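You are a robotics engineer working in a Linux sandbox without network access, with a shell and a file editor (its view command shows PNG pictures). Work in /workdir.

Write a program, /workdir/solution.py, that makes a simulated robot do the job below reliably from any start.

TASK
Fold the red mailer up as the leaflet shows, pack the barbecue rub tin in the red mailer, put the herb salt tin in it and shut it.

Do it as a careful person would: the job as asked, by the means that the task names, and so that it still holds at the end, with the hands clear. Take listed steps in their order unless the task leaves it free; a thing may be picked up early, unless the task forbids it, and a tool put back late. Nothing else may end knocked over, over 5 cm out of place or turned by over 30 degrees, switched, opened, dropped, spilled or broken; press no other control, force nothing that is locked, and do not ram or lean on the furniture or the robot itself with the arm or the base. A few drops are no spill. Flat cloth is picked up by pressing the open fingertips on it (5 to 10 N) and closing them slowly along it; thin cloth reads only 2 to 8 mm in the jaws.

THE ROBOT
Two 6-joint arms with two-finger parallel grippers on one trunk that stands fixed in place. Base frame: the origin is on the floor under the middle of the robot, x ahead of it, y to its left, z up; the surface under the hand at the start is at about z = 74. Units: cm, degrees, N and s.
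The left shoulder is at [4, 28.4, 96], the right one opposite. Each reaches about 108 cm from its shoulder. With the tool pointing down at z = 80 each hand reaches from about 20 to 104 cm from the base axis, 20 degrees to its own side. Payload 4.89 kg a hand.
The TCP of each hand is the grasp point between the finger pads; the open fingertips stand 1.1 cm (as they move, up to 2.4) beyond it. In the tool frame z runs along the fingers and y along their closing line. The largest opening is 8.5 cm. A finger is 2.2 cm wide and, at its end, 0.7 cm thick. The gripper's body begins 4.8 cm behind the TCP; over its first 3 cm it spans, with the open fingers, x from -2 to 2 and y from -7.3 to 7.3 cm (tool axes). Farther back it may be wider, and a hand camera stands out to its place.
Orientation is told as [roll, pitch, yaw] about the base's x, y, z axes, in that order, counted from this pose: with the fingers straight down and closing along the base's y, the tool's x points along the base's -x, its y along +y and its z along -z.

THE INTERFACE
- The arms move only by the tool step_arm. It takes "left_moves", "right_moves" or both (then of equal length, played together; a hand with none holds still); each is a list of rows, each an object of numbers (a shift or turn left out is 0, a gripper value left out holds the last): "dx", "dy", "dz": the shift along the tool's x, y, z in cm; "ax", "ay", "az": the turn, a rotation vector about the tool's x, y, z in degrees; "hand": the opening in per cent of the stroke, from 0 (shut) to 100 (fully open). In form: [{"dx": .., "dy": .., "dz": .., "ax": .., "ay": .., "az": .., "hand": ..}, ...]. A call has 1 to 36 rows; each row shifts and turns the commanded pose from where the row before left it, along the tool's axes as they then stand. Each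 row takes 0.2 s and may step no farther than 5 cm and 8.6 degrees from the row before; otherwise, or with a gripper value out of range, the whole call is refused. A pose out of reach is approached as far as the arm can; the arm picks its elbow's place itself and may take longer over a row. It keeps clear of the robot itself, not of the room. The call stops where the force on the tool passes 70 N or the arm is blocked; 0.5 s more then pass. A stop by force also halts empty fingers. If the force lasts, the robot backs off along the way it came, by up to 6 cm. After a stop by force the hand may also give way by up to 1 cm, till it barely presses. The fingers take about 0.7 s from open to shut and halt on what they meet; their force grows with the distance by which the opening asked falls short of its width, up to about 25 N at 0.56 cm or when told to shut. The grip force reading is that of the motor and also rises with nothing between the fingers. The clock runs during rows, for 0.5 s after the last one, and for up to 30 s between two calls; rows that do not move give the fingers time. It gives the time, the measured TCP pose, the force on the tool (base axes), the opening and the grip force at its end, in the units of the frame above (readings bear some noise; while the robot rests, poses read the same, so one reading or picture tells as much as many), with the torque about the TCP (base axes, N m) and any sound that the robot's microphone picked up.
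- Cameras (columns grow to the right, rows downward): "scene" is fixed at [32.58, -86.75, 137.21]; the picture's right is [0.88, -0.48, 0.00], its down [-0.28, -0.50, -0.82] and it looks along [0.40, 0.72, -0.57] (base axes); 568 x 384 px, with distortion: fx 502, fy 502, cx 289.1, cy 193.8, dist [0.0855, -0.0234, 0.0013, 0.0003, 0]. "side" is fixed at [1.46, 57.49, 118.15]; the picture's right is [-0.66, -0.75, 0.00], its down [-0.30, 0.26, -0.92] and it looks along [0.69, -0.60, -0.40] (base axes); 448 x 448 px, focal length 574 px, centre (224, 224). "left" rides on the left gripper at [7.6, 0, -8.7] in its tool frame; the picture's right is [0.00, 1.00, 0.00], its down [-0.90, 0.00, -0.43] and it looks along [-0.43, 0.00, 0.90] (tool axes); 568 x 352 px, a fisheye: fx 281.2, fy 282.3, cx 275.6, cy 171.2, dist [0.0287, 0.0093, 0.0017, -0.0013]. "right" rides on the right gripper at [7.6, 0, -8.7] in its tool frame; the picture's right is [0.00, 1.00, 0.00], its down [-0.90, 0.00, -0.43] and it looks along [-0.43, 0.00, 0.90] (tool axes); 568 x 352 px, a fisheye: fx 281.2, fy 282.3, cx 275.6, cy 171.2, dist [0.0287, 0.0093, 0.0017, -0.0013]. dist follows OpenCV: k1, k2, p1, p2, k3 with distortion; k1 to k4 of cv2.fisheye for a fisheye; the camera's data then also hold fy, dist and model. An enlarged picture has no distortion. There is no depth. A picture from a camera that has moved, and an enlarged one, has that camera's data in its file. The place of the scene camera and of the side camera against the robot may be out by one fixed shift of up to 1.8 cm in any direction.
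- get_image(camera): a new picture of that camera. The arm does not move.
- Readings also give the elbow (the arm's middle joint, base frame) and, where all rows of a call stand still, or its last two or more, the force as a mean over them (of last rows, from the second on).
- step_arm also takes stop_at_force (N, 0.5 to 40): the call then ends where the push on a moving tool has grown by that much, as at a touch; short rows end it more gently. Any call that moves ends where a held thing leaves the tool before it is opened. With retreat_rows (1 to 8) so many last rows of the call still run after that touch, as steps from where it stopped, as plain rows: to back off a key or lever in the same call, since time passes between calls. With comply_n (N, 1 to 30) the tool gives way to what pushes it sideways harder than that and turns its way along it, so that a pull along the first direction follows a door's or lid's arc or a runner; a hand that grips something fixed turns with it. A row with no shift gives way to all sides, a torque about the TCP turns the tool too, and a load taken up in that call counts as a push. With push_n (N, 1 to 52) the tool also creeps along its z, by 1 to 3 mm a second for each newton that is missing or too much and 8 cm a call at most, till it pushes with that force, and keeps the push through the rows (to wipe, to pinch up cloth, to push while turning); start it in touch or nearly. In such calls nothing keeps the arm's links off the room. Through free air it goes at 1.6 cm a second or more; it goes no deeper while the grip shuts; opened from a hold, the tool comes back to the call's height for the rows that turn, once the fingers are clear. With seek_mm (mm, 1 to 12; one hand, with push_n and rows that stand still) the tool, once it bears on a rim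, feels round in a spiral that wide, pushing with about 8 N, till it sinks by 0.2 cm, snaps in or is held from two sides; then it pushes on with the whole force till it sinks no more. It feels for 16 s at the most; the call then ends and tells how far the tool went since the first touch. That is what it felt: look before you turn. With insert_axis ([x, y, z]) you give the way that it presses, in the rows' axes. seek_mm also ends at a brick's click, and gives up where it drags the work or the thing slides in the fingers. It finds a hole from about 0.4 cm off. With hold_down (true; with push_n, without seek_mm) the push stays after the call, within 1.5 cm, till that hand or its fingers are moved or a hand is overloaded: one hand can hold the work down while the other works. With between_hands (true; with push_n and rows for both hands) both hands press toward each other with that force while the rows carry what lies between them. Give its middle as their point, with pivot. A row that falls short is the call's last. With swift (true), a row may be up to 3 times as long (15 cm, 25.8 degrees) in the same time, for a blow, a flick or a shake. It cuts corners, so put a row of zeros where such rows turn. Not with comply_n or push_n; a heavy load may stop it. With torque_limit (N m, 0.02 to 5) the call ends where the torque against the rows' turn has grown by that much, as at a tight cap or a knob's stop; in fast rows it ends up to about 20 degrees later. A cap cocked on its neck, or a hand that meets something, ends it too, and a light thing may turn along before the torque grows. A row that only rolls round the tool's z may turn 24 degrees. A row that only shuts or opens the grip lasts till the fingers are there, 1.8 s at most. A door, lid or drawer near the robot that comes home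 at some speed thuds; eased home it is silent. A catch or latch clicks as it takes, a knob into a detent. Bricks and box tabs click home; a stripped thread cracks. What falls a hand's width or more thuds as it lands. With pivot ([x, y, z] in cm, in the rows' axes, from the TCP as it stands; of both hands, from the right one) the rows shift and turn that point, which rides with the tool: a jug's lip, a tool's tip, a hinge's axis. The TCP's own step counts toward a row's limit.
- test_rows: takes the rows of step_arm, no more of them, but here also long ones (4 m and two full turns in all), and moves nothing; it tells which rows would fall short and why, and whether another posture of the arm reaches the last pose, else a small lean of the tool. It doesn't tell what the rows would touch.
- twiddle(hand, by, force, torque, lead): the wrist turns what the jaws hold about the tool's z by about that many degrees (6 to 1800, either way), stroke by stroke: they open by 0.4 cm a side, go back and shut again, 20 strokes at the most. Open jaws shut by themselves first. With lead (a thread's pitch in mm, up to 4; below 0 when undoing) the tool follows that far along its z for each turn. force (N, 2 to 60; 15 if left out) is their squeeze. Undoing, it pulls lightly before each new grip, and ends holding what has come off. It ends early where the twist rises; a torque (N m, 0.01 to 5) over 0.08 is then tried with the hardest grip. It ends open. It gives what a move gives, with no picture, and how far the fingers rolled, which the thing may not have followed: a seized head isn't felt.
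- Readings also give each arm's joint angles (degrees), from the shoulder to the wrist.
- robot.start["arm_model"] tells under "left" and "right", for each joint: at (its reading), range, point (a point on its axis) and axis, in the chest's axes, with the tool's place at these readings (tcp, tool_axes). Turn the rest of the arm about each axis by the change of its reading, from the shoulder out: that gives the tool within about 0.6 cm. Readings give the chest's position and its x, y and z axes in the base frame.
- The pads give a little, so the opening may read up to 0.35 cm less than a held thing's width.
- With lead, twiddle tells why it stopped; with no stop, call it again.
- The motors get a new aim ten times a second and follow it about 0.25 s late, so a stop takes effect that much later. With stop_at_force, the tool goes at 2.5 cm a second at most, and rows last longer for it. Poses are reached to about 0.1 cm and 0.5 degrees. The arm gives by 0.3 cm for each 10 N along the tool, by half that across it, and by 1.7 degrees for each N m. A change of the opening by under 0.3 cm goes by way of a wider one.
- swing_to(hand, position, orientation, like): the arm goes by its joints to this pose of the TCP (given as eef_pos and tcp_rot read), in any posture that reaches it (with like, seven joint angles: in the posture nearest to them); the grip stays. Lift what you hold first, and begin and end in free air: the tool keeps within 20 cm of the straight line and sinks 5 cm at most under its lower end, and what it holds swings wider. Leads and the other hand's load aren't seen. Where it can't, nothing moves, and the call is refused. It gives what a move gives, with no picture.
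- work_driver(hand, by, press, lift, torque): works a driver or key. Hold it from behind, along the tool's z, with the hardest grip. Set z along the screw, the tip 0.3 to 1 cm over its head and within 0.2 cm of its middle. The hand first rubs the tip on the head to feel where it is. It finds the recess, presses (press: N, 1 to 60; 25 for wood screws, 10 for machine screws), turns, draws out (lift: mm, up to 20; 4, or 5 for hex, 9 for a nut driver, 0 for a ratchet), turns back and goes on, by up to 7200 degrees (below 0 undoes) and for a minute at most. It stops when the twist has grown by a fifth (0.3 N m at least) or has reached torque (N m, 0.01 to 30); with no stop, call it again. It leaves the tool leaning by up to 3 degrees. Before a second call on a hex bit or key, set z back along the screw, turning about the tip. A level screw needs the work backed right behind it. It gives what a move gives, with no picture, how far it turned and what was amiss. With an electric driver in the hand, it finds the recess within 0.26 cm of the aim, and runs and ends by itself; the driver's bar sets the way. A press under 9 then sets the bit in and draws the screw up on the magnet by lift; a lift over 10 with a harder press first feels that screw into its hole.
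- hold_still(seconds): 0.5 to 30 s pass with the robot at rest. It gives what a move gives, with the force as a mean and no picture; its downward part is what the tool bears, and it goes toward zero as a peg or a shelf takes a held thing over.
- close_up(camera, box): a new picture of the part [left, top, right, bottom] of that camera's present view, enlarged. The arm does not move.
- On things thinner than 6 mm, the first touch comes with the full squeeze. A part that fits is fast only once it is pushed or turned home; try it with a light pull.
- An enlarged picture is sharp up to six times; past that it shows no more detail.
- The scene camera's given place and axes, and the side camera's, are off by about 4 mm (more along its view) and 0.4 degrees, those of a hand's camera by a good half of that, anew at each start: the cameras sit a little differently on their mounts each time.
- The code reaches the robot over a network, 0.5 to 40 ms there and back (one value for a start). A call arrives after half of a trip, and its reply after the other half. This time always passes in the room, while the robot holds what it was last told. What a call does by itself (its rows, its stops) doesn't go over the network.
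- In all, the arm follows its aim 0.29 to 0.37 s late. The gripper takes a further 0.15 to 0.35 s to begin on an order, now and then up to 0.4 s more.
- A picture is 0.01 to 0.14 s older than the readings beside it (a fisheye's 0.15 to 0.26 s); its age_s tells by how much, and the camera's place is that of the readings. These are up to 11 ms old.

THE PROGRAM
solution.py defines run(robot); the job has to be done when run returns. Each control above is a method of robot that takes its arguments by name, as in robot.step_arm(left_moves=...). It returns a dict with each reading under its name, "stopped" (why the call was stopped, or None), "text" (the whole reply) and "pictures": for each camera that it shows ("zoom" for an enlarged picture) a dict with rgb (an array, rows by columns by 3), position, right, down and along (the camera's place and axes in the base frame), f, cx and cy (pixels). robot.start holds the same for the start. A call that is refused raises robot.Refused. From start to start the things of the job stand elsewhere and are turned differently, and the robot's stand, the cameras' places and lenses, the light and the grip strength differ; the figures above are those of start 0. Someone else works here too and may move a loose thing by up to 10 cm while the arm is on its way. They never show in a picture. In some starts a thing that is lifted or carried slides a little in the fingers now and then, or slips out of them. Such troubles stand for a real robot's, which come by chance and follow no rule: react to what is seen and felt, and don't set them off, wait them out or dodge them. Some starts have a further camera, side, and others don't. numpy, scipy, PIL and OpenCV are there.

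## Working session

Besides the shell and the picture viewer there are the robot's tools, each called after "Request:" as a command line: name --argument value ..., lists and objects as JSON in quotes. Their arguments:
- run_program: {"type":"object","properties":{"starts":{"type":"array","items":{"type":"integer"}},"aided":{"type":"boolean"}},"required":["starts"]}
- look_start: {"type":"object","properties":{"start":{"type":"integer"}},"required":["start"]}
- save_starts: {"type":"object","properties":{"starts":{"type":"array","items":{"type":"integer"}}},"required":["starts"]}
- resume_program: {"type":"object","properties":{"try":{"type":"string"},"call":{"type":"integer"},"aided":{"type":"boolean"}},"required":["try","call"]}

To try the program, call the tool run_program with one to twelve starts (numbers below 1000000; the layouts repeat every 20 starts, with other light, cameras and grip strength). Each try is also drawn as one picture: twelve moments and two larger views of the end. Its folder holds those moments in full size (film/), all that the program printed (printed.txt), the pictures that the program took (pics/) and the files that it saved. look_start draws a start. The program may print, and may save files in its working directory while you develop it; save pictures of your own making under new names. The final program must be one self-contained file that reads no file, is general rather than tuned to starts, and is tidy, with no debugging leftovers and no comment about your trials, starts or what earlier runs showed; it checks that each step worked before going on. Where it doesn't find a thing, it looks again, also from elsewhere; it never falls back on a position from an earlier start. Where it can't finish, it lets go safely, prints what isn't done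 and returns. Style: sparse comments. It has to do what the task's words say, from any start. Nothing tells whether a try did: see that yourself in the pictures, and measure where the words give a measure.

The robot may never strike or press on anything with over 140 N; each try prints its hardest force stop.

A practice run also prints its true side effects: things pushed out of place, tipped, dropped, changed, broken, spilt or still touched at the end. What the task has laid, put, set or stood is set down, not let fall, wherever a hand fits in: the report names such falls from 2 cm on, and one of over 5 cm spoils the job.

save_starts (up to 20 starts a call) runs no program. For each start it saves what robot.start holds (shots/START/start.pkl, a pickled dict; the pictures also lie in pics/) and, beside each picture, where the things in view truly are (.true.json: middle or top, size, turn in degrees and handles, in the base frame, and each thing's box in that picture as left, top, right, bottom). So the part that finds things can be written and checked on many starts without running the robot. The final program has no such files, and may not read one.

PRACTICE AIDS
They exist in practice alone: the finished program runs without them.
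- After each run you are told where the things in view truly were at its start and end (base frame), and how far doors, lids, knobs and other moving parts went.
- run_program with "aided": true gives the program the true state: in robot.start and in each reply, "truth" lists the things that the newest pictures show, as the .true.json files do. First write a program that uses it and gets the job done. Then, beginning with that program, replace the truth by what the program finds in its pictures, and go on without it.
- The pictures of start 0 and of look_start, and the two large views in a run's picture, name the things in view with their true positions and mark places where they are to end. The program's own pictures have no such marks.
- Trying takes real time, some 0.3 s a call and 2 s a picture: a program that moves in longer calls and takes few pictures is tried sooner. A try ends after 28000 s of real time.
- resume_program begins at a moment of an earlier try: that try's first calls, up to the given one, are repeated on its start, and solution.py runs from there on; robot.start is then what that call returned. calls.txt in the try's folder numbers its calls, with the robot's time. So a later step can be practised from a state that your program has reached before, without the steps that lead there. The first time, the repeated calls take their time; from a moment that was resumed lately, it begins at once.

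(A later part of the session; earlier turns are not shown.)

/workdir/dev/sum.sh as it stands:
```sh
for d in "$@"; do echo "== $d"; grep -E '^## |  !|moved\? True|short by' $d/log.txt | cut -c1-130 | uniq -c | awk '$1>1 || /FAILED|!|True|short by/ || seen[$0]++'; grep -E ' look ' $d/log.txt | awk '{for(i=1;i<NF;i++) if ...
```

Request:
run_program --starts '[80,81,83,86,88,91,74,99]' --aided true

```text
start 80: the program ran to its end; ended at 767 s after 372 calls; force stops 0; side effects: none; picture: runs/053_start80/film.png
truly, at the start (base frame, cm): red mailer middle [63.5, -1.7, 74.1], turned 67.0 degrees; barbecue rub tin middle [73.7, 25.8, 74.9], turned 17.0 degrees; red mailer inside top [63.1, -1.6, 74.3], turned 67.0 degrees; herb salt tin middle [64.8, -34.4, 74.9], turned 94.0 degrees; red mailer right back ear middle [60.3, 13.2, 74.1], turned to 0.0 degrees (shut 90.0, open 0.0); red mailer right lid wing middle [51.9, 15.7, 74.1], turned to 0.0 degrees (shut 90.0, open 0.0); red mailer left inner wall middle [55.5, -20.5, 74.1], turned to 0.0 degrees (shut 90.0, open 0.0); red mailer left wall top middle [56.9, -17.4, 74.1], turned to 0.0 degrees (shut 90.0, open 0.0); red mailer right wall top middle [70.1, 13.9, 74.1], turned to 0.0 degrees (shut 90.0, open 0.0); red mailer right outer wall middle [68.7, 10.7, 74.1], turned to -0.0 degrees (shut 90.0, open 0.0); red mailer right inner wall middle [71.4, 17.1, 74.1], turned to 0.0 degrees (shut 90.0, open 0.0); red mailer left front ear middle [66.6, -16.6, 74.1], turned to -0.0 degrees (shut 90.0, open 0.0); red mailer left outer wall middle [58.2, -14.2, 74.1], turned to -0.0 degrees (shut 90.0, open 0.0); red mailer back wall middle [55.3, 1.7, 74.1], turned to -0.0 degrees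 (shut 90.0, open 0.0); red mailer lid middle [47.4, 5.1, 74.1], turned to -0.0 degrees (shut 90.0, open 0.0); red mailer left back ear middle [50.6, -9.9, 74.1], turned to 0.0 degrees (shut 90.0, open 0.0)
truly, at the end (base frame, cm): red mailer middle [57.9, 0.5, 74.1], turned -89.0 degrees; barbecue rub tin middle [57.9, 5.5, 75.2], turned 0.0 degrees; red mailer inside top [58.3, 0.5, 74.3], turned -89.0 degrees; herb salt tin middle [58.2, -2.2, 75.2], turned -179.0 degrees; red mailer left wall top middle [57.7, 10.5, 80.5], turned to 87.5 degrees (shut 90.0, open 0.0); red mailer right wall top middle [58.1, -9.5, 80.5], turned to 85.1 degrees (shut 90.0, open 0.0); red mailer left outer wall middle [57.7, 10.8, 77.3], turned to 89.6 degrees (shut 90.0, open 0.0); red mailer left back ear middle [60.8, 10.6, 77.1], turned to 89.5 degrees (shut 90.0, open 0.0); red mailer right outer wall middle [58.1, -9.9, 77.3], turned to 89.6 degrees (shut 90.0, open 0.0); red mailer left lid wing middle [57.8, 9.7, 78.0], turned to 89.0 degrees (shut 90.0, open 0.0); red mailer right back ear middle [61.2, -9.5, 77.1], turned to 89.5 degrees (shut 90.0, open 0.0); red mailer left inner wall middle [57.7, 10.1, 77.4], turned to 91.8 degrees (shut 90.0, open 0.0); red mailer right lid wing middle [58.1, -8.7, 78.0], turned to 89.0 degrees (shut 90.0, open 0.0); red mailer right inner wall middle [58.1, -9.1, 77.4], turned to 94.2 degrees (shut 90.0, open 0.0); red mailer left front ear middle [54.5, 10.4, 77.2], turned to 89.5 degrees (shut 90.0, open 0.0); red mailer right front ear middle [54.9, -9.6, 77.2], turned to 89.5 degrees (shut 90.0, open 0.0)
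truly, parts that move: red mailer right back ear turns from 90 (shut) to 0 (open) degrees: 0 at the start, -20.3 to 150.7 on the way, 89.5 at the end; red mailer right lid wing turns from 90 (shut) to 0 (open) degrees: 0 at the start, -0.3 to 149.3 on the way, 89 at the end; red mailer left inner wall turns from 90 (shut) to 0 (open) degrees: 0 at the start, 0 to 107.4 on the way, 91.8 at the end; red mailer left wall top turns from 90 (shut) to 0 (open) degrees: 0 at the start, 0 to 99.2 on the way, 87.5 at the end; red mailer right wall top turns from 90 (shut) to 0 (open) degrees: 0 at the start, 0 to 99.5 on the way, 85.1 at the end; red mailer right outer wall turns from 90 (shut) to 0 (open) degrees: -0 at the start, -0.1 to 90.4 on the way, 89.6 at the end; red mailer right inner wall turns from 90 (shut) to 0 (open) degrees: 0 at the start, 0 to 109.7 on the way, 94.2 at the end; red mailer left front ear turns from 90 (shut) to 0 (open) degrees: -0 at the start, -46.6 to 153 on the way, 89.5 at the end
Both tins are packed and the mailer is shut.

start 81: the program ran to its end; ended at 653 s after 317 calls; force stops 0; side effects: gift rub was dropped, not set down; barbecue rub tin was let fall 7 cm into its place; picture: runs/053_start81/film.png
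truly, at the start (base frame, cm): red mailer middle [69.5, -5.7, 74.1], turned -174.0 degrees; barbecue rub tin middle [65.1, 28.7, 74.9], turned -156.0 degrees; red mailer inside top [69.5, -6.1, 74.3], turned -174.0 degrees; herb salt tin middle [78.8, -40.3, 74.9], turned 120.0 degrees; red mailer right lid wing middle [59.8, -24.3, 74.1], turned to 0.0 degrees (shut 90.0, open 0.0); red mailer tuck flap middle [72.2, -31.3, 74.1], turned to -0.0 degrees (shut 90.0, open 0.0); red mailer lid middle [71.3, -23.1, 74.1], turned to -0.0 degrees (shut 90.0, open 0.0); red mailer right front ear middle [56.1, 1.6, 74.1], turned to -0.0 degrees (shut 90.0, open 0.0); red mailer front wall middle [68.6, 3.0, 74.1], turned to 0.0 degrees (shut 90.0, open 0.0); red mailer right back ear middle [57.9, -15.7, 74.1], turned to 0.0 degrees (shut 90.0, open 0.0); red mailer back wall middle [70.4, -14.5, 74.1], turned to -0.0 degrees (shut 90.0, open 0.0); red mailer left lid wing middle [82.8, -21.9, 74.1], turned to 0.0 degrees (shut 90.0, open 0.0); red mailer left front ear middle [81.0, 4.2, 74.1], turned to -0.0 degrees (shut 90.0, open 0.0); red mailer right outer wall middle [56.0, -7.2, 74.1], turned to -0.0 degrees (shut 90.0, open 0.0); red mailer right wall top middle [52.6, -7.5, 74.1], turned to -0.0 degrees (shut 90.0, open 0.0); red mailer left back ear middle [82.8, -13.1, 74.1], turned to 0.0 degrees (shut 90.0, open 0.0)
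truly, at the end (base frame, cm): red mailer middle [59.3, 0.4, 74.1], turned -93.0 degrees; barbecue rub tin middle [59.6, 5.8, 75.2], turned 174.0 degrees; red mailer inside top [59.7, 0.4, 74.3], turned -93.0 degrees; herb salt tin middle [59.5, -2.0, 75.2], turned 177.0 degrees; red mailer left wall top middle [59.7, 10.4, 80.5], turned to 87.4 degrees (shut 90.0, open 0.0); red mailer right wall top middle [58.8, -9.6, 80.5], turned to 87.3 degrees (shut 90.0, open 0.0); red mailer left outer wall middle [59.8, 10.7, 77.3], turned to 89.6 degrees (shut 90.0, open 0.0); red mailer left lid wing middle [59.7, 9.6, 78.0], turned to 89.0 degrees (shut 90.0, open 0.0); red mailer left back ear middle [62.8, 10.3, 77.1], turned to 89.5 degrees (shut 90.0, open 0.0); red mailer left inner wall middle [59.7, 10.0, 77.4], turned to 91.9 degrees (shut 90.0, open 0.0); red mailer right outer wall middle [58.8, -9.9, 77.3], turned to 89.6 degrees (shut 90.0, open 0.0); red mailer right back ear middle [61.9, -9.7, 77.1], turned to 89.5 degrees (shut 90.0, open 0.0); red mailer left front ear middle [56.5, 10.6, 77.3], turned to 89.5 degrees (shut 90.0, open 0.0); red mailer right lid wing middle [58.9, -8.8, 78.0], turned to 89.0 degrees (shut 90.0, open 0.0); red mailer right inner wall middle [58.8, -9.2, 77.4], turned to 92.0 degrees (shut 90.0, open 0.0); red mailer right front ear middle [55.5, -9.4, 77.3], turned to 89.5 degrees (shut 90.0, open 0.0)
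truly, parts that move: red mailer right lid wing turns from 90 (shut) to 0 (open) degrees: 0 at the start, -0.1 to 147.6 on the way, 89 at the end; red mailer tuck flap turns from 90 (shut) to 0 (open) degrees: -0 at the start, -23 to 104.2 on the way, 89.8 at the end; red mailer lid turns from 90 (shut) to 0 (open) degrees: -0 at the start, -47.4 to 89.7 on the way, 89.7 at the end; red mailer right front ear turns from 90 (shut) to 0 (open) degrees: -0 at the start, -42 to 152 on the way, 89.5 at the end; red mailer front wall turns from 90 (shut) to 0 (open) degrees: 0 at the start, 0 to 150.3 on the way, 87.5 at the end; red mailer right back ear turns from 90 (shut) to 0 (open) degrees: 0 at the start, -20.1 to 151.7 on the way, 89.5 at the end; red mailer back wall turns from 90 (shut) to 0 (open) degrees: -0 at the start, -0.1 to 143.7 on the way, 91.2 at the end; red mailer left lid wing turns from 90 (shut) to 0 (open) degrees: 0 at the start, 0 to 145.8 on the way, 89 at the end
Both tins are packed and the mailer is shut.

start 83: the program ran to its end; ended at 688 s after 332 calls; force stops 0; side effects: none; picture: runs/053_start83/film.png
truly, at the start (base frame, cm): red mailer middle [55.0, -6.8, 74.1], turned -157.0 degrees; barbecue rub tin middle [75.6, 20.0, 74.9], turned 163.0 degrees; red mailer inside top [55.1, -7.2, 74.3], turned -157.0 degrees; herb salt tin middle [69.7, -36.8, 74.9], turned 42.0 degrees; red mailer left front ear middle [63.1, 6.0, 74.1], turned to -0.0 degrees (shut 90.0, open 0.0); red mailer tuck flap middle [64.9, -30.6, 74.1], turned to -0.0 degrees (shut 90.0, open 0.0); red mailer front wall middle [51.6, 1.2, 74.1], turned to 0.0 degrees (shut 90.0, open 0.0); red mailer left wall top middle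 [70.6, -0.3, 74.1], turned to 0.0 degrees (shut 90.0, open 0.0); red mailer left outer wall middle [67.4, -1.6, 74.1], turned to -0.0 degrees (shut 90.0, open 0.0); red mailer left inner wall middle [73.8, 1.0, 74.1], turned to 0.0 degrees (shut 90.0, open 0.0); red mailer lid middle [61.7, -22.9, 74.1], turned to -0.0 degrees (shut 90.0, open 0.0); red mailer right lid wing middle [51.1, -27.4, 74.1], turned to 0.0 degrees (shut 90.0, open 0.0); red mailer left lid wing middle [72.3, -18.5, 74.1], turned to 0.0 degrees (shut 90.0, open 0.0); mailer leaflet middle [93.4, -41.6, 87.3], turned -90.0 degrees; red mailer left back ear middle [69.8, -10.0, 74.1], turned to 0.0 degrees (shut 90.0, open 0.0); red mailer back wall middle [58.4, -15.0, 74.1], turned to -0.0 degrees (shut 90.0, open 0.0)
truly, at the end (base frame, cm): red mailer middle [59.0, 0.6, 74.1], turned -91.0 degrees; barbecue rub tin middle [59.3, 5.7, 75.2], turned -180.0 degrees; red mailer inside top [59.4, 0.6, 74.3], turned -91.0 degrees; herb salt tin middle [59.4, -1.8, 75.2], turned -1.0 degrees; red mailer left wall top middle [59.2, 10.6, 80.5], turned to 82.5 degrees (shut 90.0, open 0.0); red mailer right wall top middle [58.7, -9.4, 80.5], turned to 83.2 degrees (shut 90.0, open 0.0); red mailer left outer wall middle [59.2, 11.0, 77.3], turned to 89.6 degrees (shut 90.0, open 0.0); red mailer right outer wall middle [58.7, -9.7, 77.3], turned to 89.6 degrees (shut 90.0, open 0.0); red mailer right back ear middle [61.8, -9.5, 77.1], turned to 89.5 degrees (shut 90.0, open 0.0); red mailer left back ear middle [62.2, 10.6, 77.1], turned to 89.5 degrees (shut 90.0, open 0.0); red mailer left lid wing middle [59.2, 9.8, 78.0], turned to 89.0 degrees (shut 90.0, open 0.0); red mailer left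 inner wall middle [59.1, 10.2, 77.4], turned to 96.7 degrees (shut 90.0, open 0.0); red mailer right lid wing middle [58.8, -8.6, 78.0], turned to 89.0 degrees (shut 90.0, open 0.0); red mailer right inner wall middle [58.8, -9.0, 77.4], turned to 96.1 degrees (shut 90.0, open 0.0); red mailer left front ear middle [55.9, 10.7, 77.2], turned to 89.5 degrees (shut 90.0, open 0.0); red mailer right front ear middle [55.5, -9.3, 77.2], turned to 89.5 degrees (shut 90.0, open 0.0)
truly, parts that move: red mailer left front ear turns from 90 (shut) to 0 (open) degrees: -0 at the start, -57.8 to 152.4 on the way, 89.5 at the end; red mailer tuck flap turns from 90 (shut) to 0 (open) degrees: -0 at the start, -23.8 to 108.1 on the way, 89.9 at the end; red mailer front wall turns from 90 (shut) to 0 (open) degrees: 0 at the start, 0 to 154.7 on the way, 88.3 at the end; red mailer left wall top turns from 90 (shut) to 0 (open) degrees: 0 at the start, 0 to 90.6 on the way, 82.5 at the end; red mailer left outer wall turns from 90 (shut) to 0 (open) degrees: -0 at the start, -0.1 to 90.5 on the way, 89.6 at the end; red mailer left inner wall turns from 90 (shut) to 0 (open) degrees: 0 at the start, 0 to 110.5 on the way, 96.7 at the end; red mailer lid turns from 90 (shut) to 0 (open) degrees: -0 at the start, -45.5 to 89.7 on the way, 89.7 at the end; red mailer right lid wing turns from 90 (shut) to 0 (open) degrees: 0 at the start, -0.1 to 148.7 on the way, 89 at the end
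Both tins are packed and the mailer is shut.

start 86: the program ran to its end; ended at 699 s after 337 calls; force stops 0; side effects: none; picture: runs/053_start86/film.png
truly, at the start (base frame, cm): red mailer middle [76.0, -17.8, 74.1], turned 38.0 degrees; barbecue rub tin middle [67.6, 15.7, 74.9], turned 169.0 degrees; red mailer inside top [75.8, -17.5, 74.3], turned 38.0 degrees; herb salt tin middle [60.1, -42.5, 74.9], turned -59.0 degrees; red mailer tuck flap middle [60.3, 2.6, 74.1], turned to -0.0 degrees (shut 90.0, open 0.0); red mailer right lid wing middle [74.5, 3.1, 74.1], turned to 0.0 degrees (shut 90.0, open 0.0); red mailer lid middle [65.4, -4.0, 74.1], turned to -0.0 degrees (shut 90.0, open 0.0); red mailer right back ear middle [80.6, -3.3, 74.1], turned to 0.0 degrees (shut 90.0, open 0.0); red mailer back wall middle [70.6, -10.8, 74.1], turned to -0.0 degrees (shut 90.0, open 0.0); red mailer left lid wing middle [56.2, -11.0, 74.1], turned to 0.0 degrees (shut 90.0, open 0.0); red mailer left inner wall middle [59.8, -30.3, 74.1], turned to 0.0 degrees (shut 90.0, open 0.0); red mailer left front ear middle [71.4, -32.3, 74.1], turned to -0.0 degrees (shut 90.0, open 0.0); red mailer left wall top middle [62.6, -28.2, 74.1], turned to 0.0 degrees (shut 90.0, open 0.0); red mailer left back ear middle [60.8, -18.6, 74.1], turned to 0.0 degrees (shut 90.0, open 0.0); red mailer left outer wall middle [65.3, -26.1, 74.1], turned to -0.0 degrees (shut 90.0, open 0.0); red mailer right outer wall middle [86.7, -9.6, 74.1], turned to -0.0 degrees (shut 90.0, open 0.0)
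truly, at the end (base frame, cm): red mailer middle [61.8, 5.1, 74.1], turned -93.0 degrees; barbecue rub tin middle [61.8, 10.1, 75.2], turned 178.0 degrees; red mailer inside top [62.2, 5.1, 74.3], turned -93.0 degrees; herb salt tin middle [61.7, 2.4, 75.2], turned -3.0 degrees; red mailer left wall top middle [62.4, 15.1, 80.5], turned to 88.9 degrees (shut 90.0, open 0.0); red mailer right wall top middle [61.3, -4.9, 80.5], turned to 84.9 degrees (shut 90.0, open 0.0); red mailer left outer wall middle [62.4, 15.4, 77.3], turned to 89.6 degrees (shut 90.0, open 0.0); red mailer left back ear middle [65.5, 14.9, 77.1], turned to 89.5 degrees (shut 90.0, open 0.0); red mailer left lid wing middle [62.4, 14.3, 78.0], turned to 89.0 degrees (shut 90.0, open 0.0); red mailer left inner wall middle [62.4, 14.7, 77.4], turned to 90.4 degrees (shut 90.0, open 0.0); red mailer left front ear middle [59.1, 15.3, 77.2], turned to 89.5 degrees (shut 90.0, open 0.0); red mailer right back ear middle [64.3, -5.1, 77.1], turned to 89.5 degrees (shut 90.0, open 0.0); red mailer right outer wall middle [61.2, -5.2, 77.3], turned to 89.6 degrees (shut 90.0, open 0.0); red mailer right lid wing middle [61.3, -4.1, 78.0], turned to 89.0 degrees (shut 90.0, open 0.0); red mailer right inner wall middle [61.3, -4.5, 77.4], turned to 94.4 degrees (shut 90.0, open 0.0); red mailer right front ear middle [58.0, -4.7, 77.2], turned to 89.5 degrees (shut 90.0, open 0.0)
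truly, parts that move: red mailer tuck flap turns from 90 (shut) to 0 (open) degrees: -0 at the start, -23.6 to 108.4 on the way, 89.5 at the end; red mailer right lid wing turns from 90 (shut) to 0 (open) degrees: 0 at the start, 0 to 149 on the way, 89 at the end; red mailer lid turns from 90 (shut) to 0 (open) degrees: -0 at the start, -48.5 to 90.1 on the way, 90.1 at the end; red mailer right back ear turns from 90 (shut) to 0 (open) degrees: 0 at the start, -20.7 to 151.6 on the way, 89.5 at the end; red mailer back wall turns from 90 (shut) to 0 (open) degrees: -0 at the start, -0.1 to 143.9 on the way, 91.2 at the end; red mailer left lid wing turns from 90 (shut) to 0 (open) degrees: 0 at the start, 0 to 146.5 on the way, 89 at the end; red mailer left inner wall turns from 90 (shut) to 0 (open) degrees: 0 at the start, 0 to 103.5 on the way, 90.4 at the end; red mailer left front ear turns from 90 (shut) to 0 (open) degrees: -0 at the start, -52.9 to 152.6 on the way, 89.5 at the end
Both tins are packed and the mailer is shut.

start 88: the program ran to its end; ended at 823 s after 385 calls; force stops 0; side effects: none; picture: runs/053_start88/film.png
truly, at the start (base frame, cm): red mailer middle [61.3, 6.5, 74.1], turned -104.0 degrees; barbecue rub tin middle [77.1, 29.3, 74.9], turned -129.0 degrees; red mailer inside top [61.7, 6.4, 74.3], turned -104.0 degrees; herb salt tin middle [83.6, -24.1, 74.9], turned 41.0 degrees; red mailer right inner wall middle [56.5, -13.4, 74.1], turned to 0.0 degrees (shut 90.0, open 0.0); red mailer right wall top middle [57.3, -10.0, 74.1], turned to 0.0 degrees (shut 90.0, open 0.0); red mailer right outer wall middle [58.1, -6.6, 74.1], turned to -0.0 degrees (shut 90.0, open 0.0); red mailer right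 front ear middle [49.9, -3.6, 74.1], turned to -0.0 degrees (shut 90.0, open 0.0); red mailer left front ear middle [55.8, 20.7, 74.1], turned to -0.0 degrees (shut 90.0, open 0.0); red mailer right back ear middle [66.8, -7.7, 74.1], turned to 0.0 degrees (shut 90.0, open 0.0); red mailer left outer wall middle [64.4, 19.6, 74.1], turned to -0.0 degrees (shut 90.0, open 0.0); red mailer left wall top middle [65.3, 23.0, 74.1], turned to 0.0 degrees (shut 90.0, open 0.0); red mailer left inner wall middle [66.1, 26.3, 74.1], turned to 0.0 degrees (shut 90.0, open 0.0); red mailer front wall middle [52.7, 8.5, 74.1], turned to 0.0 degrees (shut 90.0, open 0.0); red mailer right lid wing middle [75.6, -8.8, 74.1], turned to 0.0 degrees (shut 90.0, open 0.0); red mailer left back ear middle [72.6, 16.6, 74.1], turned to 0.0 degrees (shut 90.0, open 0.0)
truly, at the end (base frame, cm): red mailer middle [57.8, 0.2, 74.1], turned -88.0 degrees; barbecue rub tin middle [57.4, 5.3, 75.2], turned -179.0 degrees; red mailer inside top [58.2, 0.2, 74.3], turned -88.0 degrees; herb salt tin middle [58.0, -2.2, 75.2], turned 2.0 degrees; red mailer right wall top middle [58.2, -9.8, 80.5], turned to 85.8 degrees (shut 90.0, open 0.0); red mailer left wall top middle [57.4, 10.2, 80.5], turned to 88.9 degrees (shut 90.0, open 0.0); red mailer right outer wall middle [58.2, -10.1, 77.3], turned to 89.6 degrees (shut 90.0, open 0.0); red mailer right back ear middle [61.2, -9.7, 77.1], turned to 89.5 degrees (shut 90.0, open 0.0); red mailer left outer wall middle [57.4, 10.6, 77.3], turned to 89.6 degrees (shut 90.0, open 0.0); red mailer left back ear middle [60.5, 10.3, 77.1], turned to 89.5 degrees (shut 90.0, open 0.0); red mailer right lid wing middle [58.2, -9.0, 78.0], turned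 to 89.0 degrees (shut 90.0, open 0.0); red mailer right inner wall middle [58.2, -9.4, 77.4], turned to 93.5 degrees (shut 90.0, open 0.0); red mailer left lid wing middle [57.5, 9.5, 78.0], turned to 89.0 degrees (shut 90.0, open 0.0); red mailer right front ear middle [54.9, -9.9, 77.2], turned to 89.5 degrees (shut 90.0, open 0.0); red mailer left inner wall middle [57.4, 9.9, 77.4], turned to 90.4 degrees (shut 90.0, open 0.0); red mailer left front ear middle [54.2, 10.1, 77.2], turned to 89.5 degrees (shut 90.0, open 0.0)
truly, parts that move: red mailer right inner wall turns from 90 (shut) to 0 (open) degrees: 0 at the start, 0 to 106.6 on the way, 93.5 at the end; red mailer right wall top turns from 90 (shut) to 0 (open) degrees: 0 at the start, 0 to 99.3 on the way, 85.8 at the end; red mailer right outer wall turns from 90 (shut) to 0 (open) degrees: -0 at the start, -0.1 to 90.4 on the way, 89.6 at the end; red mailer right front ear turns from 90 (shut) to 0 (open) degrees: -0 at the start, -48.8 to 152.7 on the way, 89.5 at the end; red mailer left front ear turns from 90 (shut) to 0 (open) degrees: -0 at the start, -48.8 to 153.3 on the way, 89.5 at the end; red mailer right back ear turns from 90 (shut) to 0 (open) degrees: 0 at the start, -21.7 to 151.9 on the way, 89.5 at the end; red mailer left outer wall turns from 90 (shut) to 0 (open) degrees: -0 at the start, -0.1 to 90.4 on the way, 89.6 at the end; red mailer left wall top turns from 90 (shut) to 0 (open) degrees: 0 at the start, 0 to 99.4 on the way, 88.9 at the end
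Both tins are packed and the mailer is shut.

start 91: the program ran to its end; ended at 759 s after 373 calls; force stops 0; side effects: gift salt was dropped, not set down; herb salt tin was let fall 7 cm into its place; picture: runs/053_start91/film.png
truly, at the start (base frame, cm): red mailer middle [65.9, 5.4, 74.1], turned 129.0 degrees; barbecue rub tin middle [78.7, 39.1, 74.9], turned -121.0 degrees; red mailer inside top [65.6, 5.2, 74.3], turned 129.0 degrees; herb salt tin middle [65.9, -23.6, 74.9], turned -55.0 degrees; red mailer right inner wall middle [53.2, 21.4, 74.1], turned to 0.0 degrees (shut 90.0, open 0.0); red mailer right front ear middle [64.9, 20.6, 74.1], turned to -0.0 degrees (shut 90.0, open 0.0); red mailer right wall top middle [55.3, 18.7, 74.1], turned to 0.0 degrees (shut 90.0, open 0.0); red mailer right outer wall middle [57.5, 16.0, 74.1], turned to -0.0 degrees (shut 90.0, open 0.0); red mailer left lid wing middle [59.5, -14.5, 74.1], turned to 0.0 degrees (shut 90.0, open 0.0); red mailer left back ear middle [67.0, -9.7, 74.1], turned to 0.0 degrees (shut 90.0, open 0.0); red mailer left inner wall middle [78.7, -10.5, 74.1], turned to 0.0 degrees (shut 90.0, open 0.0); red mailer right back ear middle [51.4, 9.8, 74.1], turned to 0.0 degrees (shut 90.0, open 0.0); red mailer left wall top middle [76.6, -7.8, 74.1], turned to 0.0 degrees (shut 90.0, open 0.0); red mailer front wall middle [72.8, 10.9, 74.1], turned to 0.0 degrees (shut 90.0, open 0.0); red mailer left outer wall middle [74.4, -5.1, 74.1], turned to -0.0 degrees (shut 90.0, open 0.0); red mailer right lid wing middle [45.1, 3.5, 74.1], turned to 0.0 degrees (shut 90.0, open 0.0)
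truly, at the end (base frame, cm): red mailer middle [58.0, 0.3, 74.1], turned -89.0 degrees; barbecue rub tin middle [58.0, 5.3, 75.2], turned -178.0 degrees; red mailer inside top [58.4, 0.3, 74.3], turned -89.0 degrees; herb salt tin middle [58.3, -2.4, 75.2], turned 2.0 degrees; red mailer right wall top middle [58.1, -9.7, 80.5], turned to 86.0 degrees (shut 90.0, open 0.0); red mailer left wall top middle [57.9, 10.3, 80.5], turned to 90.3 degrees (shut 90.0, open 0.0); red mailer right outer wall middle [58.1, -10.0, 77.3], turned to 89.6 degrees (shut 90.0, open 0.0); red mailer right back ear middle [61.2, -9.7, 77.1], turned to 89.5 degrees (shut 90.0, open 0.0); red mailer left outer wall middle [57.9, 10.7, 77.3], turned to 89.6 degrees (shut 90.0, open 0.0); red mailer right lid wing middle [58.1, -8.9, 78.0], turned to 89.0 degrees (shut 90.0, open 0.0); red mailer left back ear middle [61.0, 10.4, 77.1], turned to 89.5 degrees (shut 90.0, open 0.0); red mailer right inner wall middle [58.1, -9.3, 77.4], turned to 93.4 degrees (shut 90.0, open 0.0); red mailer left lid wing middle [57.9, 9.6, 78.0], turned to 89.0 degrees (shut 90.0, open 0.0); red mailer left inner wall middle [57.9, 10.0, 77.3], turned to 89.1 degrees (shut 90.0, open 0.0); red mailer right front ear middle [54.9, -9.7, 77.2], turned to 89.5 degrees (shut 90.0, open 0.0); red mailer left front ear middle [54.7, 10.3, 77.2], turned to 89.5 degrees (shut 90.0, open 0.0)
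truly, parts that move: red mailer right inner wall turns from 90 (shut) to 0 (open) degrees: 0 at the start, 0 to 108.6 on the way, 93.4 at the end; red mailer right front ear turns from 90 (shut) to 0 (open) degrees: -0 at the start, -47.7 to 152.1 on the way, 89.5 at the end; red mailer right wall top turns from 90 (shut) to 0 (open) degrees: 0 at the start, 0 to 99.4 on the way, 86 at the end; red mailer right outer wall turns from 90 (shut) to 0 (open) degrees: -0 at the start, -0.1 to 90.4 on the way, 89.6 at the end; red mailer left lid wing turns from 90 (shut) to 0 (open) degrees: 0 at the start, 0 to 145.4 on the way, 89 at the end; red mailer left back ear turns from 90 (shut) to 0 (open) degrees: 0 at the start, -18 to 151.8 on the way, 89.5 at the end; red mailer left inner wall turns from 90 (shut) to 0 (open) degrees: 0 at the start, 0 to 107.4 on the way, 89.1 at the end; red mailer right back ear turns from 90 (shut) to 0 (open) degrees: 0 at the start, -18 to 151.5 on the way, 89.5 at the end
Both tins are packed and the mailer is shut.

start 74: the program ran to its end; ended at 649 s after 315 calls; force stops 0; side effects: gift salt was dropped, not set down; herb salt tin was let fall 8 cm into its place; picture: runs/053_start74/film.png
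truly, at the start (base frame, cm): red mailer middle [58.7, 15.0, 74.1], turned -155.0 degrees; barbecue rub tin middle [59.3, 34.0, 74.9], turned -34.0 degrees; red mailer inside top [58.9, 14.7, 74.3], turned -155.0 degrees; herb salt tin middle [64.5, -27.6, 74.9], turned -111.0 degrees; red mailer right lid wing middle [55.6, -5.7, 74.1], turned to 0.0 degrees (shut 90.0, open 0.0); red mailer right back ear middle [51.0, 1.9, 74.1], turned to 0.0 degrees (shut 90.0, open 0.0); red mailer lid middle [66.0, -0.8, 74.1], turned to -0.0 degrees (shut 90.0, open 0.0); red mailer tuck flap middle [69.5, -8.3, 74.1], turned to -0.0 degrees (shut 90.0, open 0.0); red mailer back wall middle [62.4, 7.0, 74.1], turned to -0.0 degrees (shut 90.0, open 0.0); red mailer right outer wall middle [46.5, 9.3, 74.1], turned to -0.0 degrees (shut 90.0, open 0.0); red mailer right wall top middle [43.3, 7.9, 74.1], turned to -0.0 degrees (shut 90.0, open 0.0); red mailer right inner wall middle [40.2, 6.4, 74.1], turned to -0.0 degrees (shut 90.0, open 0.0); red mailer left lid wing middle [76.5, 4.0, 74.1], turned to 0.0 degrees (shut 90.0, open 0.0); red mailer front wall middle [55.0, 23.0, 74.1], turned to 0.0 degrees (shut 90.0, open 0.0); red mailer left front ear middle [66.4, 28.1, 74.1], turned to -0.0 degrees (shut 90.0, open 0.0); red mailer left back ear middle [73.7, 12.4, 74.1], turned to 0.0 degrees (shut 90.0, open 0.0)
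truly, at the end (base frame, cm): red mailer middle [59.3, 0.1, 74.1], turned -91.0 degrees; barbecue rub tin middle [59.2, 5.3, 75.2], turned -1.0 degrees; red mailer inside top [59.7, 0.1, 74.3], turned -91.0 degrees; herb salt tin middle [59.5, -2.2, 75.2], turned 176.0 degrees; red mailer left wall top middle [59.5, 10.1, 80.5], turned to 86.8 degrees (shut 90.0, open 0.0); red mailer right wall top middle [59.1, -9.9, 80.5], turned to 83.4 degrees (shut 90.0, open 0.0); red mailer left outer wall middle [59.5, 10.4, 77.3], turned to 89.6 degrees (shut 90.0, open 0.0); red mailer left back ear middle [62.6, 10.0, 77.1], turned to 89.5 degrees (shut 90.0, open 0.0); red mailer left lid wing middle [59.5, 9.3, 78.0], turned to 89.0 degrees (shut 90.0, open 0.0); red mailer left inner wall middle [59.5, 9.7, 77.4], turned to 92.5 degrees (shut 90.0, open 0.0); red mailer right outer wall middle [59.1, -10.3, 77.3], turned to 89.6 degrees (shut 90.0, open 0.0); red mailer left front ear middle [56.3, 10.1, 77.2], turned to 89.5 degrees (shut 90.0, open 0.0); red mailer right back ear middle [62.2, -10.0, 77.1], turned to 89.5 degrees (shut 90.0, open 0.0); red mailer right lid wing middle [59.2, -9.2, 78.0], turned to 89.0 degrees (shut 90.0, open 0.0); red mailer right inner wall middle [59.2, -9.6, 77.4], turned to 95.9 degrees (shut 90.0, open 0.0); red mailer right front ear middle [55.9, -9.9, 77.2], turned to 89.5 degrees (shut 90.0, open 0.0)
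truly, parts that move: red mailer right lid wing turns from 90 (shut) to 0 (open) degrees: 0 at the start, -0.3 to 149.7 on the way, 89 at the end; red mailer right back ear turns from 90 (shut) to 0 (open) degrees: 0 at the start, -20.4 to 152 on the way, 89.5 at the end; red mailer lid turns from 90 (shut) to 0 (open) degrees: -0 at the start, -49.3 to 90 on the way, 90 at the end; red mailer tuck flap turns from 90 (shut) to 0 (open) degrees: -0 at the start, -24.6 to 107.8 on the way, 89.6 at the end; red mailer back wall turns from 90 (shut) to 0 (open) degrees: -0 at the start, -0.1 to 143.8 on the way, 91.2 at the end; red mailer right outer wall turns from 90 (shut) to 0 (open) degrees: -0 at the start, -0.1 to 90.4 on the way, 89.6 at the end; red mailer right wall top turns from 90 (shut) to 0 (open) degrees: -0 at the start, -0 to 99.4 on the way, 83.4 at the end; red mailer right inner wall turns from 90 (shut) to 0 (open) degrees: -0 at the start, -0 to 110.5 on the way, 95.9 at the end
Both tins are packed and the mailer is shut.

start 99: the program ran to its end; ended at 750 s after 367 calls; force stops 0; side effects: none; picture: runs/053_start99/film.png
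truly, at the start (base frame, cm): red mailer middle [76.3, -1.4, 74.1], turned 168.0 degrees; barbecue rub tin middle [80.9, 21.3, 74.9], turned 43.0 degrees; red mailer inside top [76.2, -1.8, 74.3], turned 168.0 degrees; herb salt tin middle [69.8, -41.1, 74.9], turned 72.0 degrees; red mailer right lid wing middle [61.4, -16.1, 74.1], turned to 0.0 degrees (shut 90.0, open 0.0); red mailer right front ear middle [65.9, 9.7, 74.1], turned to -0.0 degrees (shut 90.0, open 0.0); red mailer right back ear middle [62.3, -7.3, 74.1], turned to 0.0 degrees (shut 90.0, open 0.0); red mailer tuck flap middle [70.9, -26.6, 74.1], turned to -0.0 degrees (shut 90.0, open 0.0); red mailer lid middle [72.6, -18.5, 74.1], turned to -0.0 degrees (shut 90.0, open 0.0); red mailer front wall middle [78.1, 7.2, 74.1], turned to 0.0 degrees (shut 90.0, open 0.0); red mailer right wall top middle [59.7, 2.2, 74.1], turned to 0.0 degrees (shut 90.0, open 0.0); red mailer right outer wall middle [63.1, 1.4, 74.1], turned to -0.0 degrees (shut 90.0, open 0.0); red mailer right inner wall middle [56.3, 2.9, 74.1], turned to 0.0 degrees (shut 90.0, open 0.0); red mailer back wall middle [74.5, -10.0, 74.1], turned to -0.0 degrees (shut 90.0, open 0.0)
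truly, at the end (base frame, cm): red mailer middle [62.2, 0.5, 74.1], turned -88.0 degrees; barbecue rub tin middle [62.0, 5.6, 75.2], turned 1.0 degrees; red mailer inside top [62.6, 0.5, 74.3], turned -88.0 degrees; herb salt tin middle [62.6, -2.2, 75.2], turned 2.0 degrees; red mailer right wall top middle [62.5, -9.5, 80.5], turned to 85.4 degrees (shut 90.0, open 0.0); red mailer left wall top middle [61.9, 10.5, 80.5], turned to 84.1 degrees (shut 90.0, open 0.0); red mailer right outer wall middle [62.6, -9.8, 77.3], turned to 89.6 degrees (shut 90.0, open 0.0); red mailer left outer wall middle [61.9, 10.9, 77.3], turned to 89.6 degrees (shut 90.0, open 0.0); red mailer left back ear middle [65.0, 10.6, 77.1], turned to 89.5 degrees (shut 90.0, open 0.0); red mailer right back ear middle [65.6, -9.4, 77.1], turned to 89.5 degrees (shut 90.0, open 0.0); red mailer right lid wing middle [62.5, -8.7, 78.0], turned to 89.5 degrees (shut 90.0, open 0.0); red mailer left lid wing middle [61.9, 9.8, 78.0], turned to 89.0 degrees (shut 90.0, open 0.0); red mailer right inner wall middle [62.5, -9.1, 77.4], turned to 93.9 degrees (shut 90.0, open 0.0); red mailer left inner wall middle [61.9, 10.2, 77.4], turned to 95.2 degrees (shut 90.0, open 0.0); red mailer right front ear middle [59.3, -9.6, 77.2], turned to 89.5 degrees (shut 90.0, open 0.0); red mailer left front ear middle [58.7, 10.4, 77.2], turned to 89.5 degrees (shut 90.0, open 0.0)
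truly, parts that move: red mailer right lid wing turns from 90 (shut) to 0 (open) degrees: 0 at the start, -0.4 to 151 on the way, 89.5 at the end; red mailer right front ear turns from 90 (shut) to 0 (open) degrees: -0 at the start, -46.3 to 152.3 on the way, 89.5 at the end; red mailer right back ear turns from 90 (shut) to 0 (open) degrees: 0 at the start, -13.6 to 151.1 on the way, 89.5 at the end; red mailer tuck flap turns from 90 (shut) to 0 (open) degrees: -0 at the start, -30.6 to 106.6 on the way, 89.8 at the end; red mailer lid turns from 90 (shut) to 0 (open) degrees: -0 at the start, -45 to 89.8 on the way, 89.8 at the end; red mailer front wall turns from 90 (shut) to 0 (open) degrees: 0 at the start, 0 to 151.4 on the way, 88.2 at the end; red mailer right wall top turns from 90 (shut) to 0 (open) degrees: 0 at the start, 0 to 99.5 on the way, 85.4 at the end; red mailer right outer wall turns from 90 (shut) to 0 (open) degrees: -0 at the start, -0.1 to 90.4 on the way, 89.6 at the end
Both tins are packed and the mailer is shut.
```

```bash
cd /workdir; sh dev/sum.sh runs/053_* | cut -c1-120; for d in runs/053_*; do echo $d; grep -E 'look' $d/log.txt | tail -1 | cut -c1-140; done; grep -B3 -A22 'injected' runs/053_start83/log.txt | cut -c1-150
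```

```text
== runs/053_start74
      2 ## lay the blank out
      2 ## pack the barbecue rub tin
      1 ## FAILED Failed('injected drop')
      1   ! 306 stopped in row 6 (right hand): the held thing left the tool; the commanded pose is now the measured one
max mis 0.015
== runs/053_start80
      2 ## lay the blank out
      2 ## pack the barbecue rub tin
      1 ## FAILED Failed('injected drop')
      2 ## pack the herb salt tin
      1 ## turn the mailer to the robot
max mis 0.023
== runs/053_start81
      1 ## FAILED Failed('injected drop')
      1 ## pack the barbecue rub tin
      1   ! 306 stopped in row 3 (right hand): the held thing left the tool; the commanded pose is now the measured one
      1   ! 308 stopped in row 5 (right hand): the held thing left the tool; the commanded pose is now the measured one
max mis 0.013
== runs/053_start83
      1 ## FAILED Failed('injected drop')
      1 ## pack the barbecue rub tin
      1   ! 247 stopped in row 9 (right hand): the held thing left the tool; the commanded pose is now the measured one
      1 ## FAILED Failed('stopped in row 9 (right hand): the held thing left the tool; the commanded pose is now the mea
      1 ## pack the herb salt tin
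      1   ! 321 stopped in row 9 (right hand): the held thing left the tool; the commanded pose is now the measured one
max mis 0.011
== runs/053_start86
      2 ## lay the blank out
      2 ## pack the barbecue rub tin
      1 ## FAILED Failed('injected drop')
      2 ## pack the herb salt tin
      1   ! 326 stopped in row 9 (right hand): the held thing left the tool; the commanded pose is now the measured one
max mis 0.008
== runs/053_start88
      5 ## lay the blank out
      1 ## FAILED Failed('injected drop')
      3 ## pack the barbecue rub tin
      1 ## turn the mailer to the robot
      1   ! 374 stopped in row 9 (right hand): the held thing left the tool; the commanded pose is now the measured one
max mis 0.007
== runs/053_start91
      1   ! 31 stopped in row 9 (right hand): the held thing left the tool; the commanded pose is now the measured one
      1 ## FAILED Failed('stopped in row 9 (right hand): the held thing left the tool; the commanded pose is now the mea
      1 ## move the herb salt tin aside
      4 ## lay the blank out
      2 ## pack the barbecue rub tin
      1 ## FAILED Failed('injected drop')
      1 ## pack the herb salt tin
      1   ! 363 stopped in row 2 (right hand): the held thing left the tool; the commanded pose is now the measured one
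max mis 0.015
== runs/053_start99
      2 ## lay the blank out
      2 ## pack the barbecue rub tin
      1 ## FAILED Failed('injected drop')
      2 ## pack the herb salt tin
      1 ## turn the mailer to the robot
      1   ! 358 stopped in row 5 (right hand): the held thing left the tool; the commanded pose is now the measured one
max mis 0.006
runs/053_start74
# 315 look 0.9s mis 0.006 [59.31 -0.31] -91.3 err [ 0.01 -0.41] -0.3 f=91(88) b=90(91) l=88(90) t=89(90) Lfe=90(90) Lbe=91(90) Lw=89(89) Lo=
runs/053_start80
# 372 look 0.9s mis 0.006 [57.75 -0.06] -89.8 err [-0.15 -0.56] -0.8 f=91(88) b=90(91) l=88(90) t=89(90) Lfe=90(90) Lbe=96(90) Lw=86(89) Lo=
runs/053_start81
# 317 look 1.2s mis 0.006 [59.25  0.  ] -92.6 err [-0.05 -0.4 ] 0.4 f=91(88) b=90(91) l=88(90) t=89(90) Lfe=90(90) Lbe=98(90) Lw=88(89) Lo=9
runs/053_start83
# 332 look 1.2s mis 0.006 [58.94  0.19] -91.5 err [-0.06 -0.41] -0.5 f=91(88) b=90(91) l=88(90) t=89(90) Lfe=90(90) Lbe=99(90) Lw=87(89) Lo=
runs/053_start86
# 337 look 0.9s mis 0.007 [61.61  4.71] -93.6 err [-0.19 -0.39] -0.6 f=91(88) b=90(91) l=88(90) t=89(90) Lfe=90(90) Lbe=99(90) Lw=87(89) Lo=
runs/053_start88
# 385 look 1.1s mis 0.007 [57.56 -0.06] -89.2 err [-0.24 -0.26] -1.2 f=91(88) b=90(91) l=88(90) t=89(90) Lfe=90(90) Lbe=96(90) Lw=88(89) Lo=
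runs/053_start91
# 373 look 1.1s mis 0.006 [57.94  0.  ] -89.6 err [-0.06 -0.3 ] -0.6 f=91(89) b=90(91) l=88(90) t=89(89) Lfe=90(90) Lbe=90(90) Lw=87(89) Lo=
runs/053_start99
# 367 look 1.4s mis 0.006 [61.94  0.31] -88.9 err [-0.26 -0.19] -0.9 f=91(88) b=90(91) l=88(90) t=89(90) Lfe=90(90) Lbe=93(90) Lw=84(89) Lo=
 216 460s carry:846<pack:895   l6.45 r0.02
 217 462s carry:846<pack:895   l6.45 r0.02
 218 464s carry:846<pack:895   l0.01 r0.02
## FAILED Failed('injected drop')
 219 465s withdraw:539<back_off:546   l1.49 r0.02
 220 467s withdraw:540<back_off:546   l1.49 r0.02
 221 470s views_from:442<overview:446   l8.54 r8.48
# 223 tin barb [58.3 -0.7] 180 err [-0.  0.] 0
 224 473s views_from:442<look:483   l0.00 r0.00
# 226 look 0.8s mis 0.002 [57.88  0.31] -90.9 err [ 0.38 -0.09] 0.1 f=91(88) b=90(84) l=-32(-24) t=0(2) Lfe=90(90) Lbe=99(90) Lo=91(90) Lt=90(83) Li=9
## pack the barbecue rub tin
 227 477s approach:515<draw:903   l0.00 r0.00
# 228 moved? False 0.40 0.009
 229 479s see_tin:855<draw:904   l0.00 r0.00
# 230 tin barb [58.3 -0.8] 180 err [-0.  -0.1] 0
 231 480s draw:908<pack:884   l0.00 r0.00
 232 482s draw:909<pack:884   l0.00 r0.00
 233 484s draw:910<pack:884   l0.00 r0.00[ 0 -1  4]
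 234 487s draw:911<pack:884   l0.00 r0.00[ 0 -2  4]
 235 489s see_tin:855<draw:912   l0.00 r0.00
# 236 tin barb [58.4  5.3] 180 err [ 0.1 -0.1] 0
 237 493s views_from:442<look:483   l0.00 r0.00
# 239 look 0.7s mis 0.002 [57.88  0.31] -91.1 err [ 0.38 -0.09] -0.1 f=91(88) b=90(84) l=-32(-24) t=0(2) Lfe=90(90) Lbe=99(90) Lo=91(90) Lt=90(83) Li=
## pack the herb salt tin
 240 497s pick:816<pack:889   l0.00 r8.32
# 241 tin herb [ 64.5 -44.1] 0 err [0. 0.] 0
```

```bash
cd /workdir && mkdir -p dev/ok53 && cp dev/m0.py dev/v.py dev/j.py dev/ok53/ && sh dev/final.sh && cp solution.py dev/final_b.py && md5sum solution.py && grep -nE 'truth|open\(|pickle|say\(|print\(|#' solution.py | cut -c1-160; awk 'length>140' solution.py | wc -l; python3 - <<'E'
import ast,re
src=open('/workdir/solution.py').read(); t=ast.parse(src)
names=[n.name for n in ast.walk(t) if isinstance(n,(ast.FunctionDef,ast.ClassDef))]+[x.id for n in t.body if isinstance(n,ast.Assign) for x in ast.walk(n.targets[0]) if isinstance(x,ast.Name)]
print('unused:',[n for n in names if len(re.findall(r'\b'+n+r'\b',src))<2])
E
diff <(sed -n '1,2000p' dev/final_a.py) solution.py | grep -c '^[<>]'
```

```text
1046 solution.py
12862306ccdb412360a42d028ec8e977  solution.py
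153:            # The move goes on after a flap has sprung off the fingers, and past a waypoint that is out of reach.
440:    # Looking
486:        # A gap under the lid shows only from low down.
525:    # Small motions
556:    # Placing the mailer
616:    # Front and back wall
707:    # Ears and side walls
798:            # The tabs click just short of their seat, so the wall is pressed home from above.
806:    # Tins
893:            # A tin that lies by the wall leaves no room for the hand.
920:    # Lid
991:    # The whole job
1040:            print(f'Stopped: {error}. Not done: ' + ', '.join([what] + [step[0] for step in steps]) + '.')
1042:            print('Both tins are packed and the mailer is shut.')
1
unused: ['run', '__call__']
103
```

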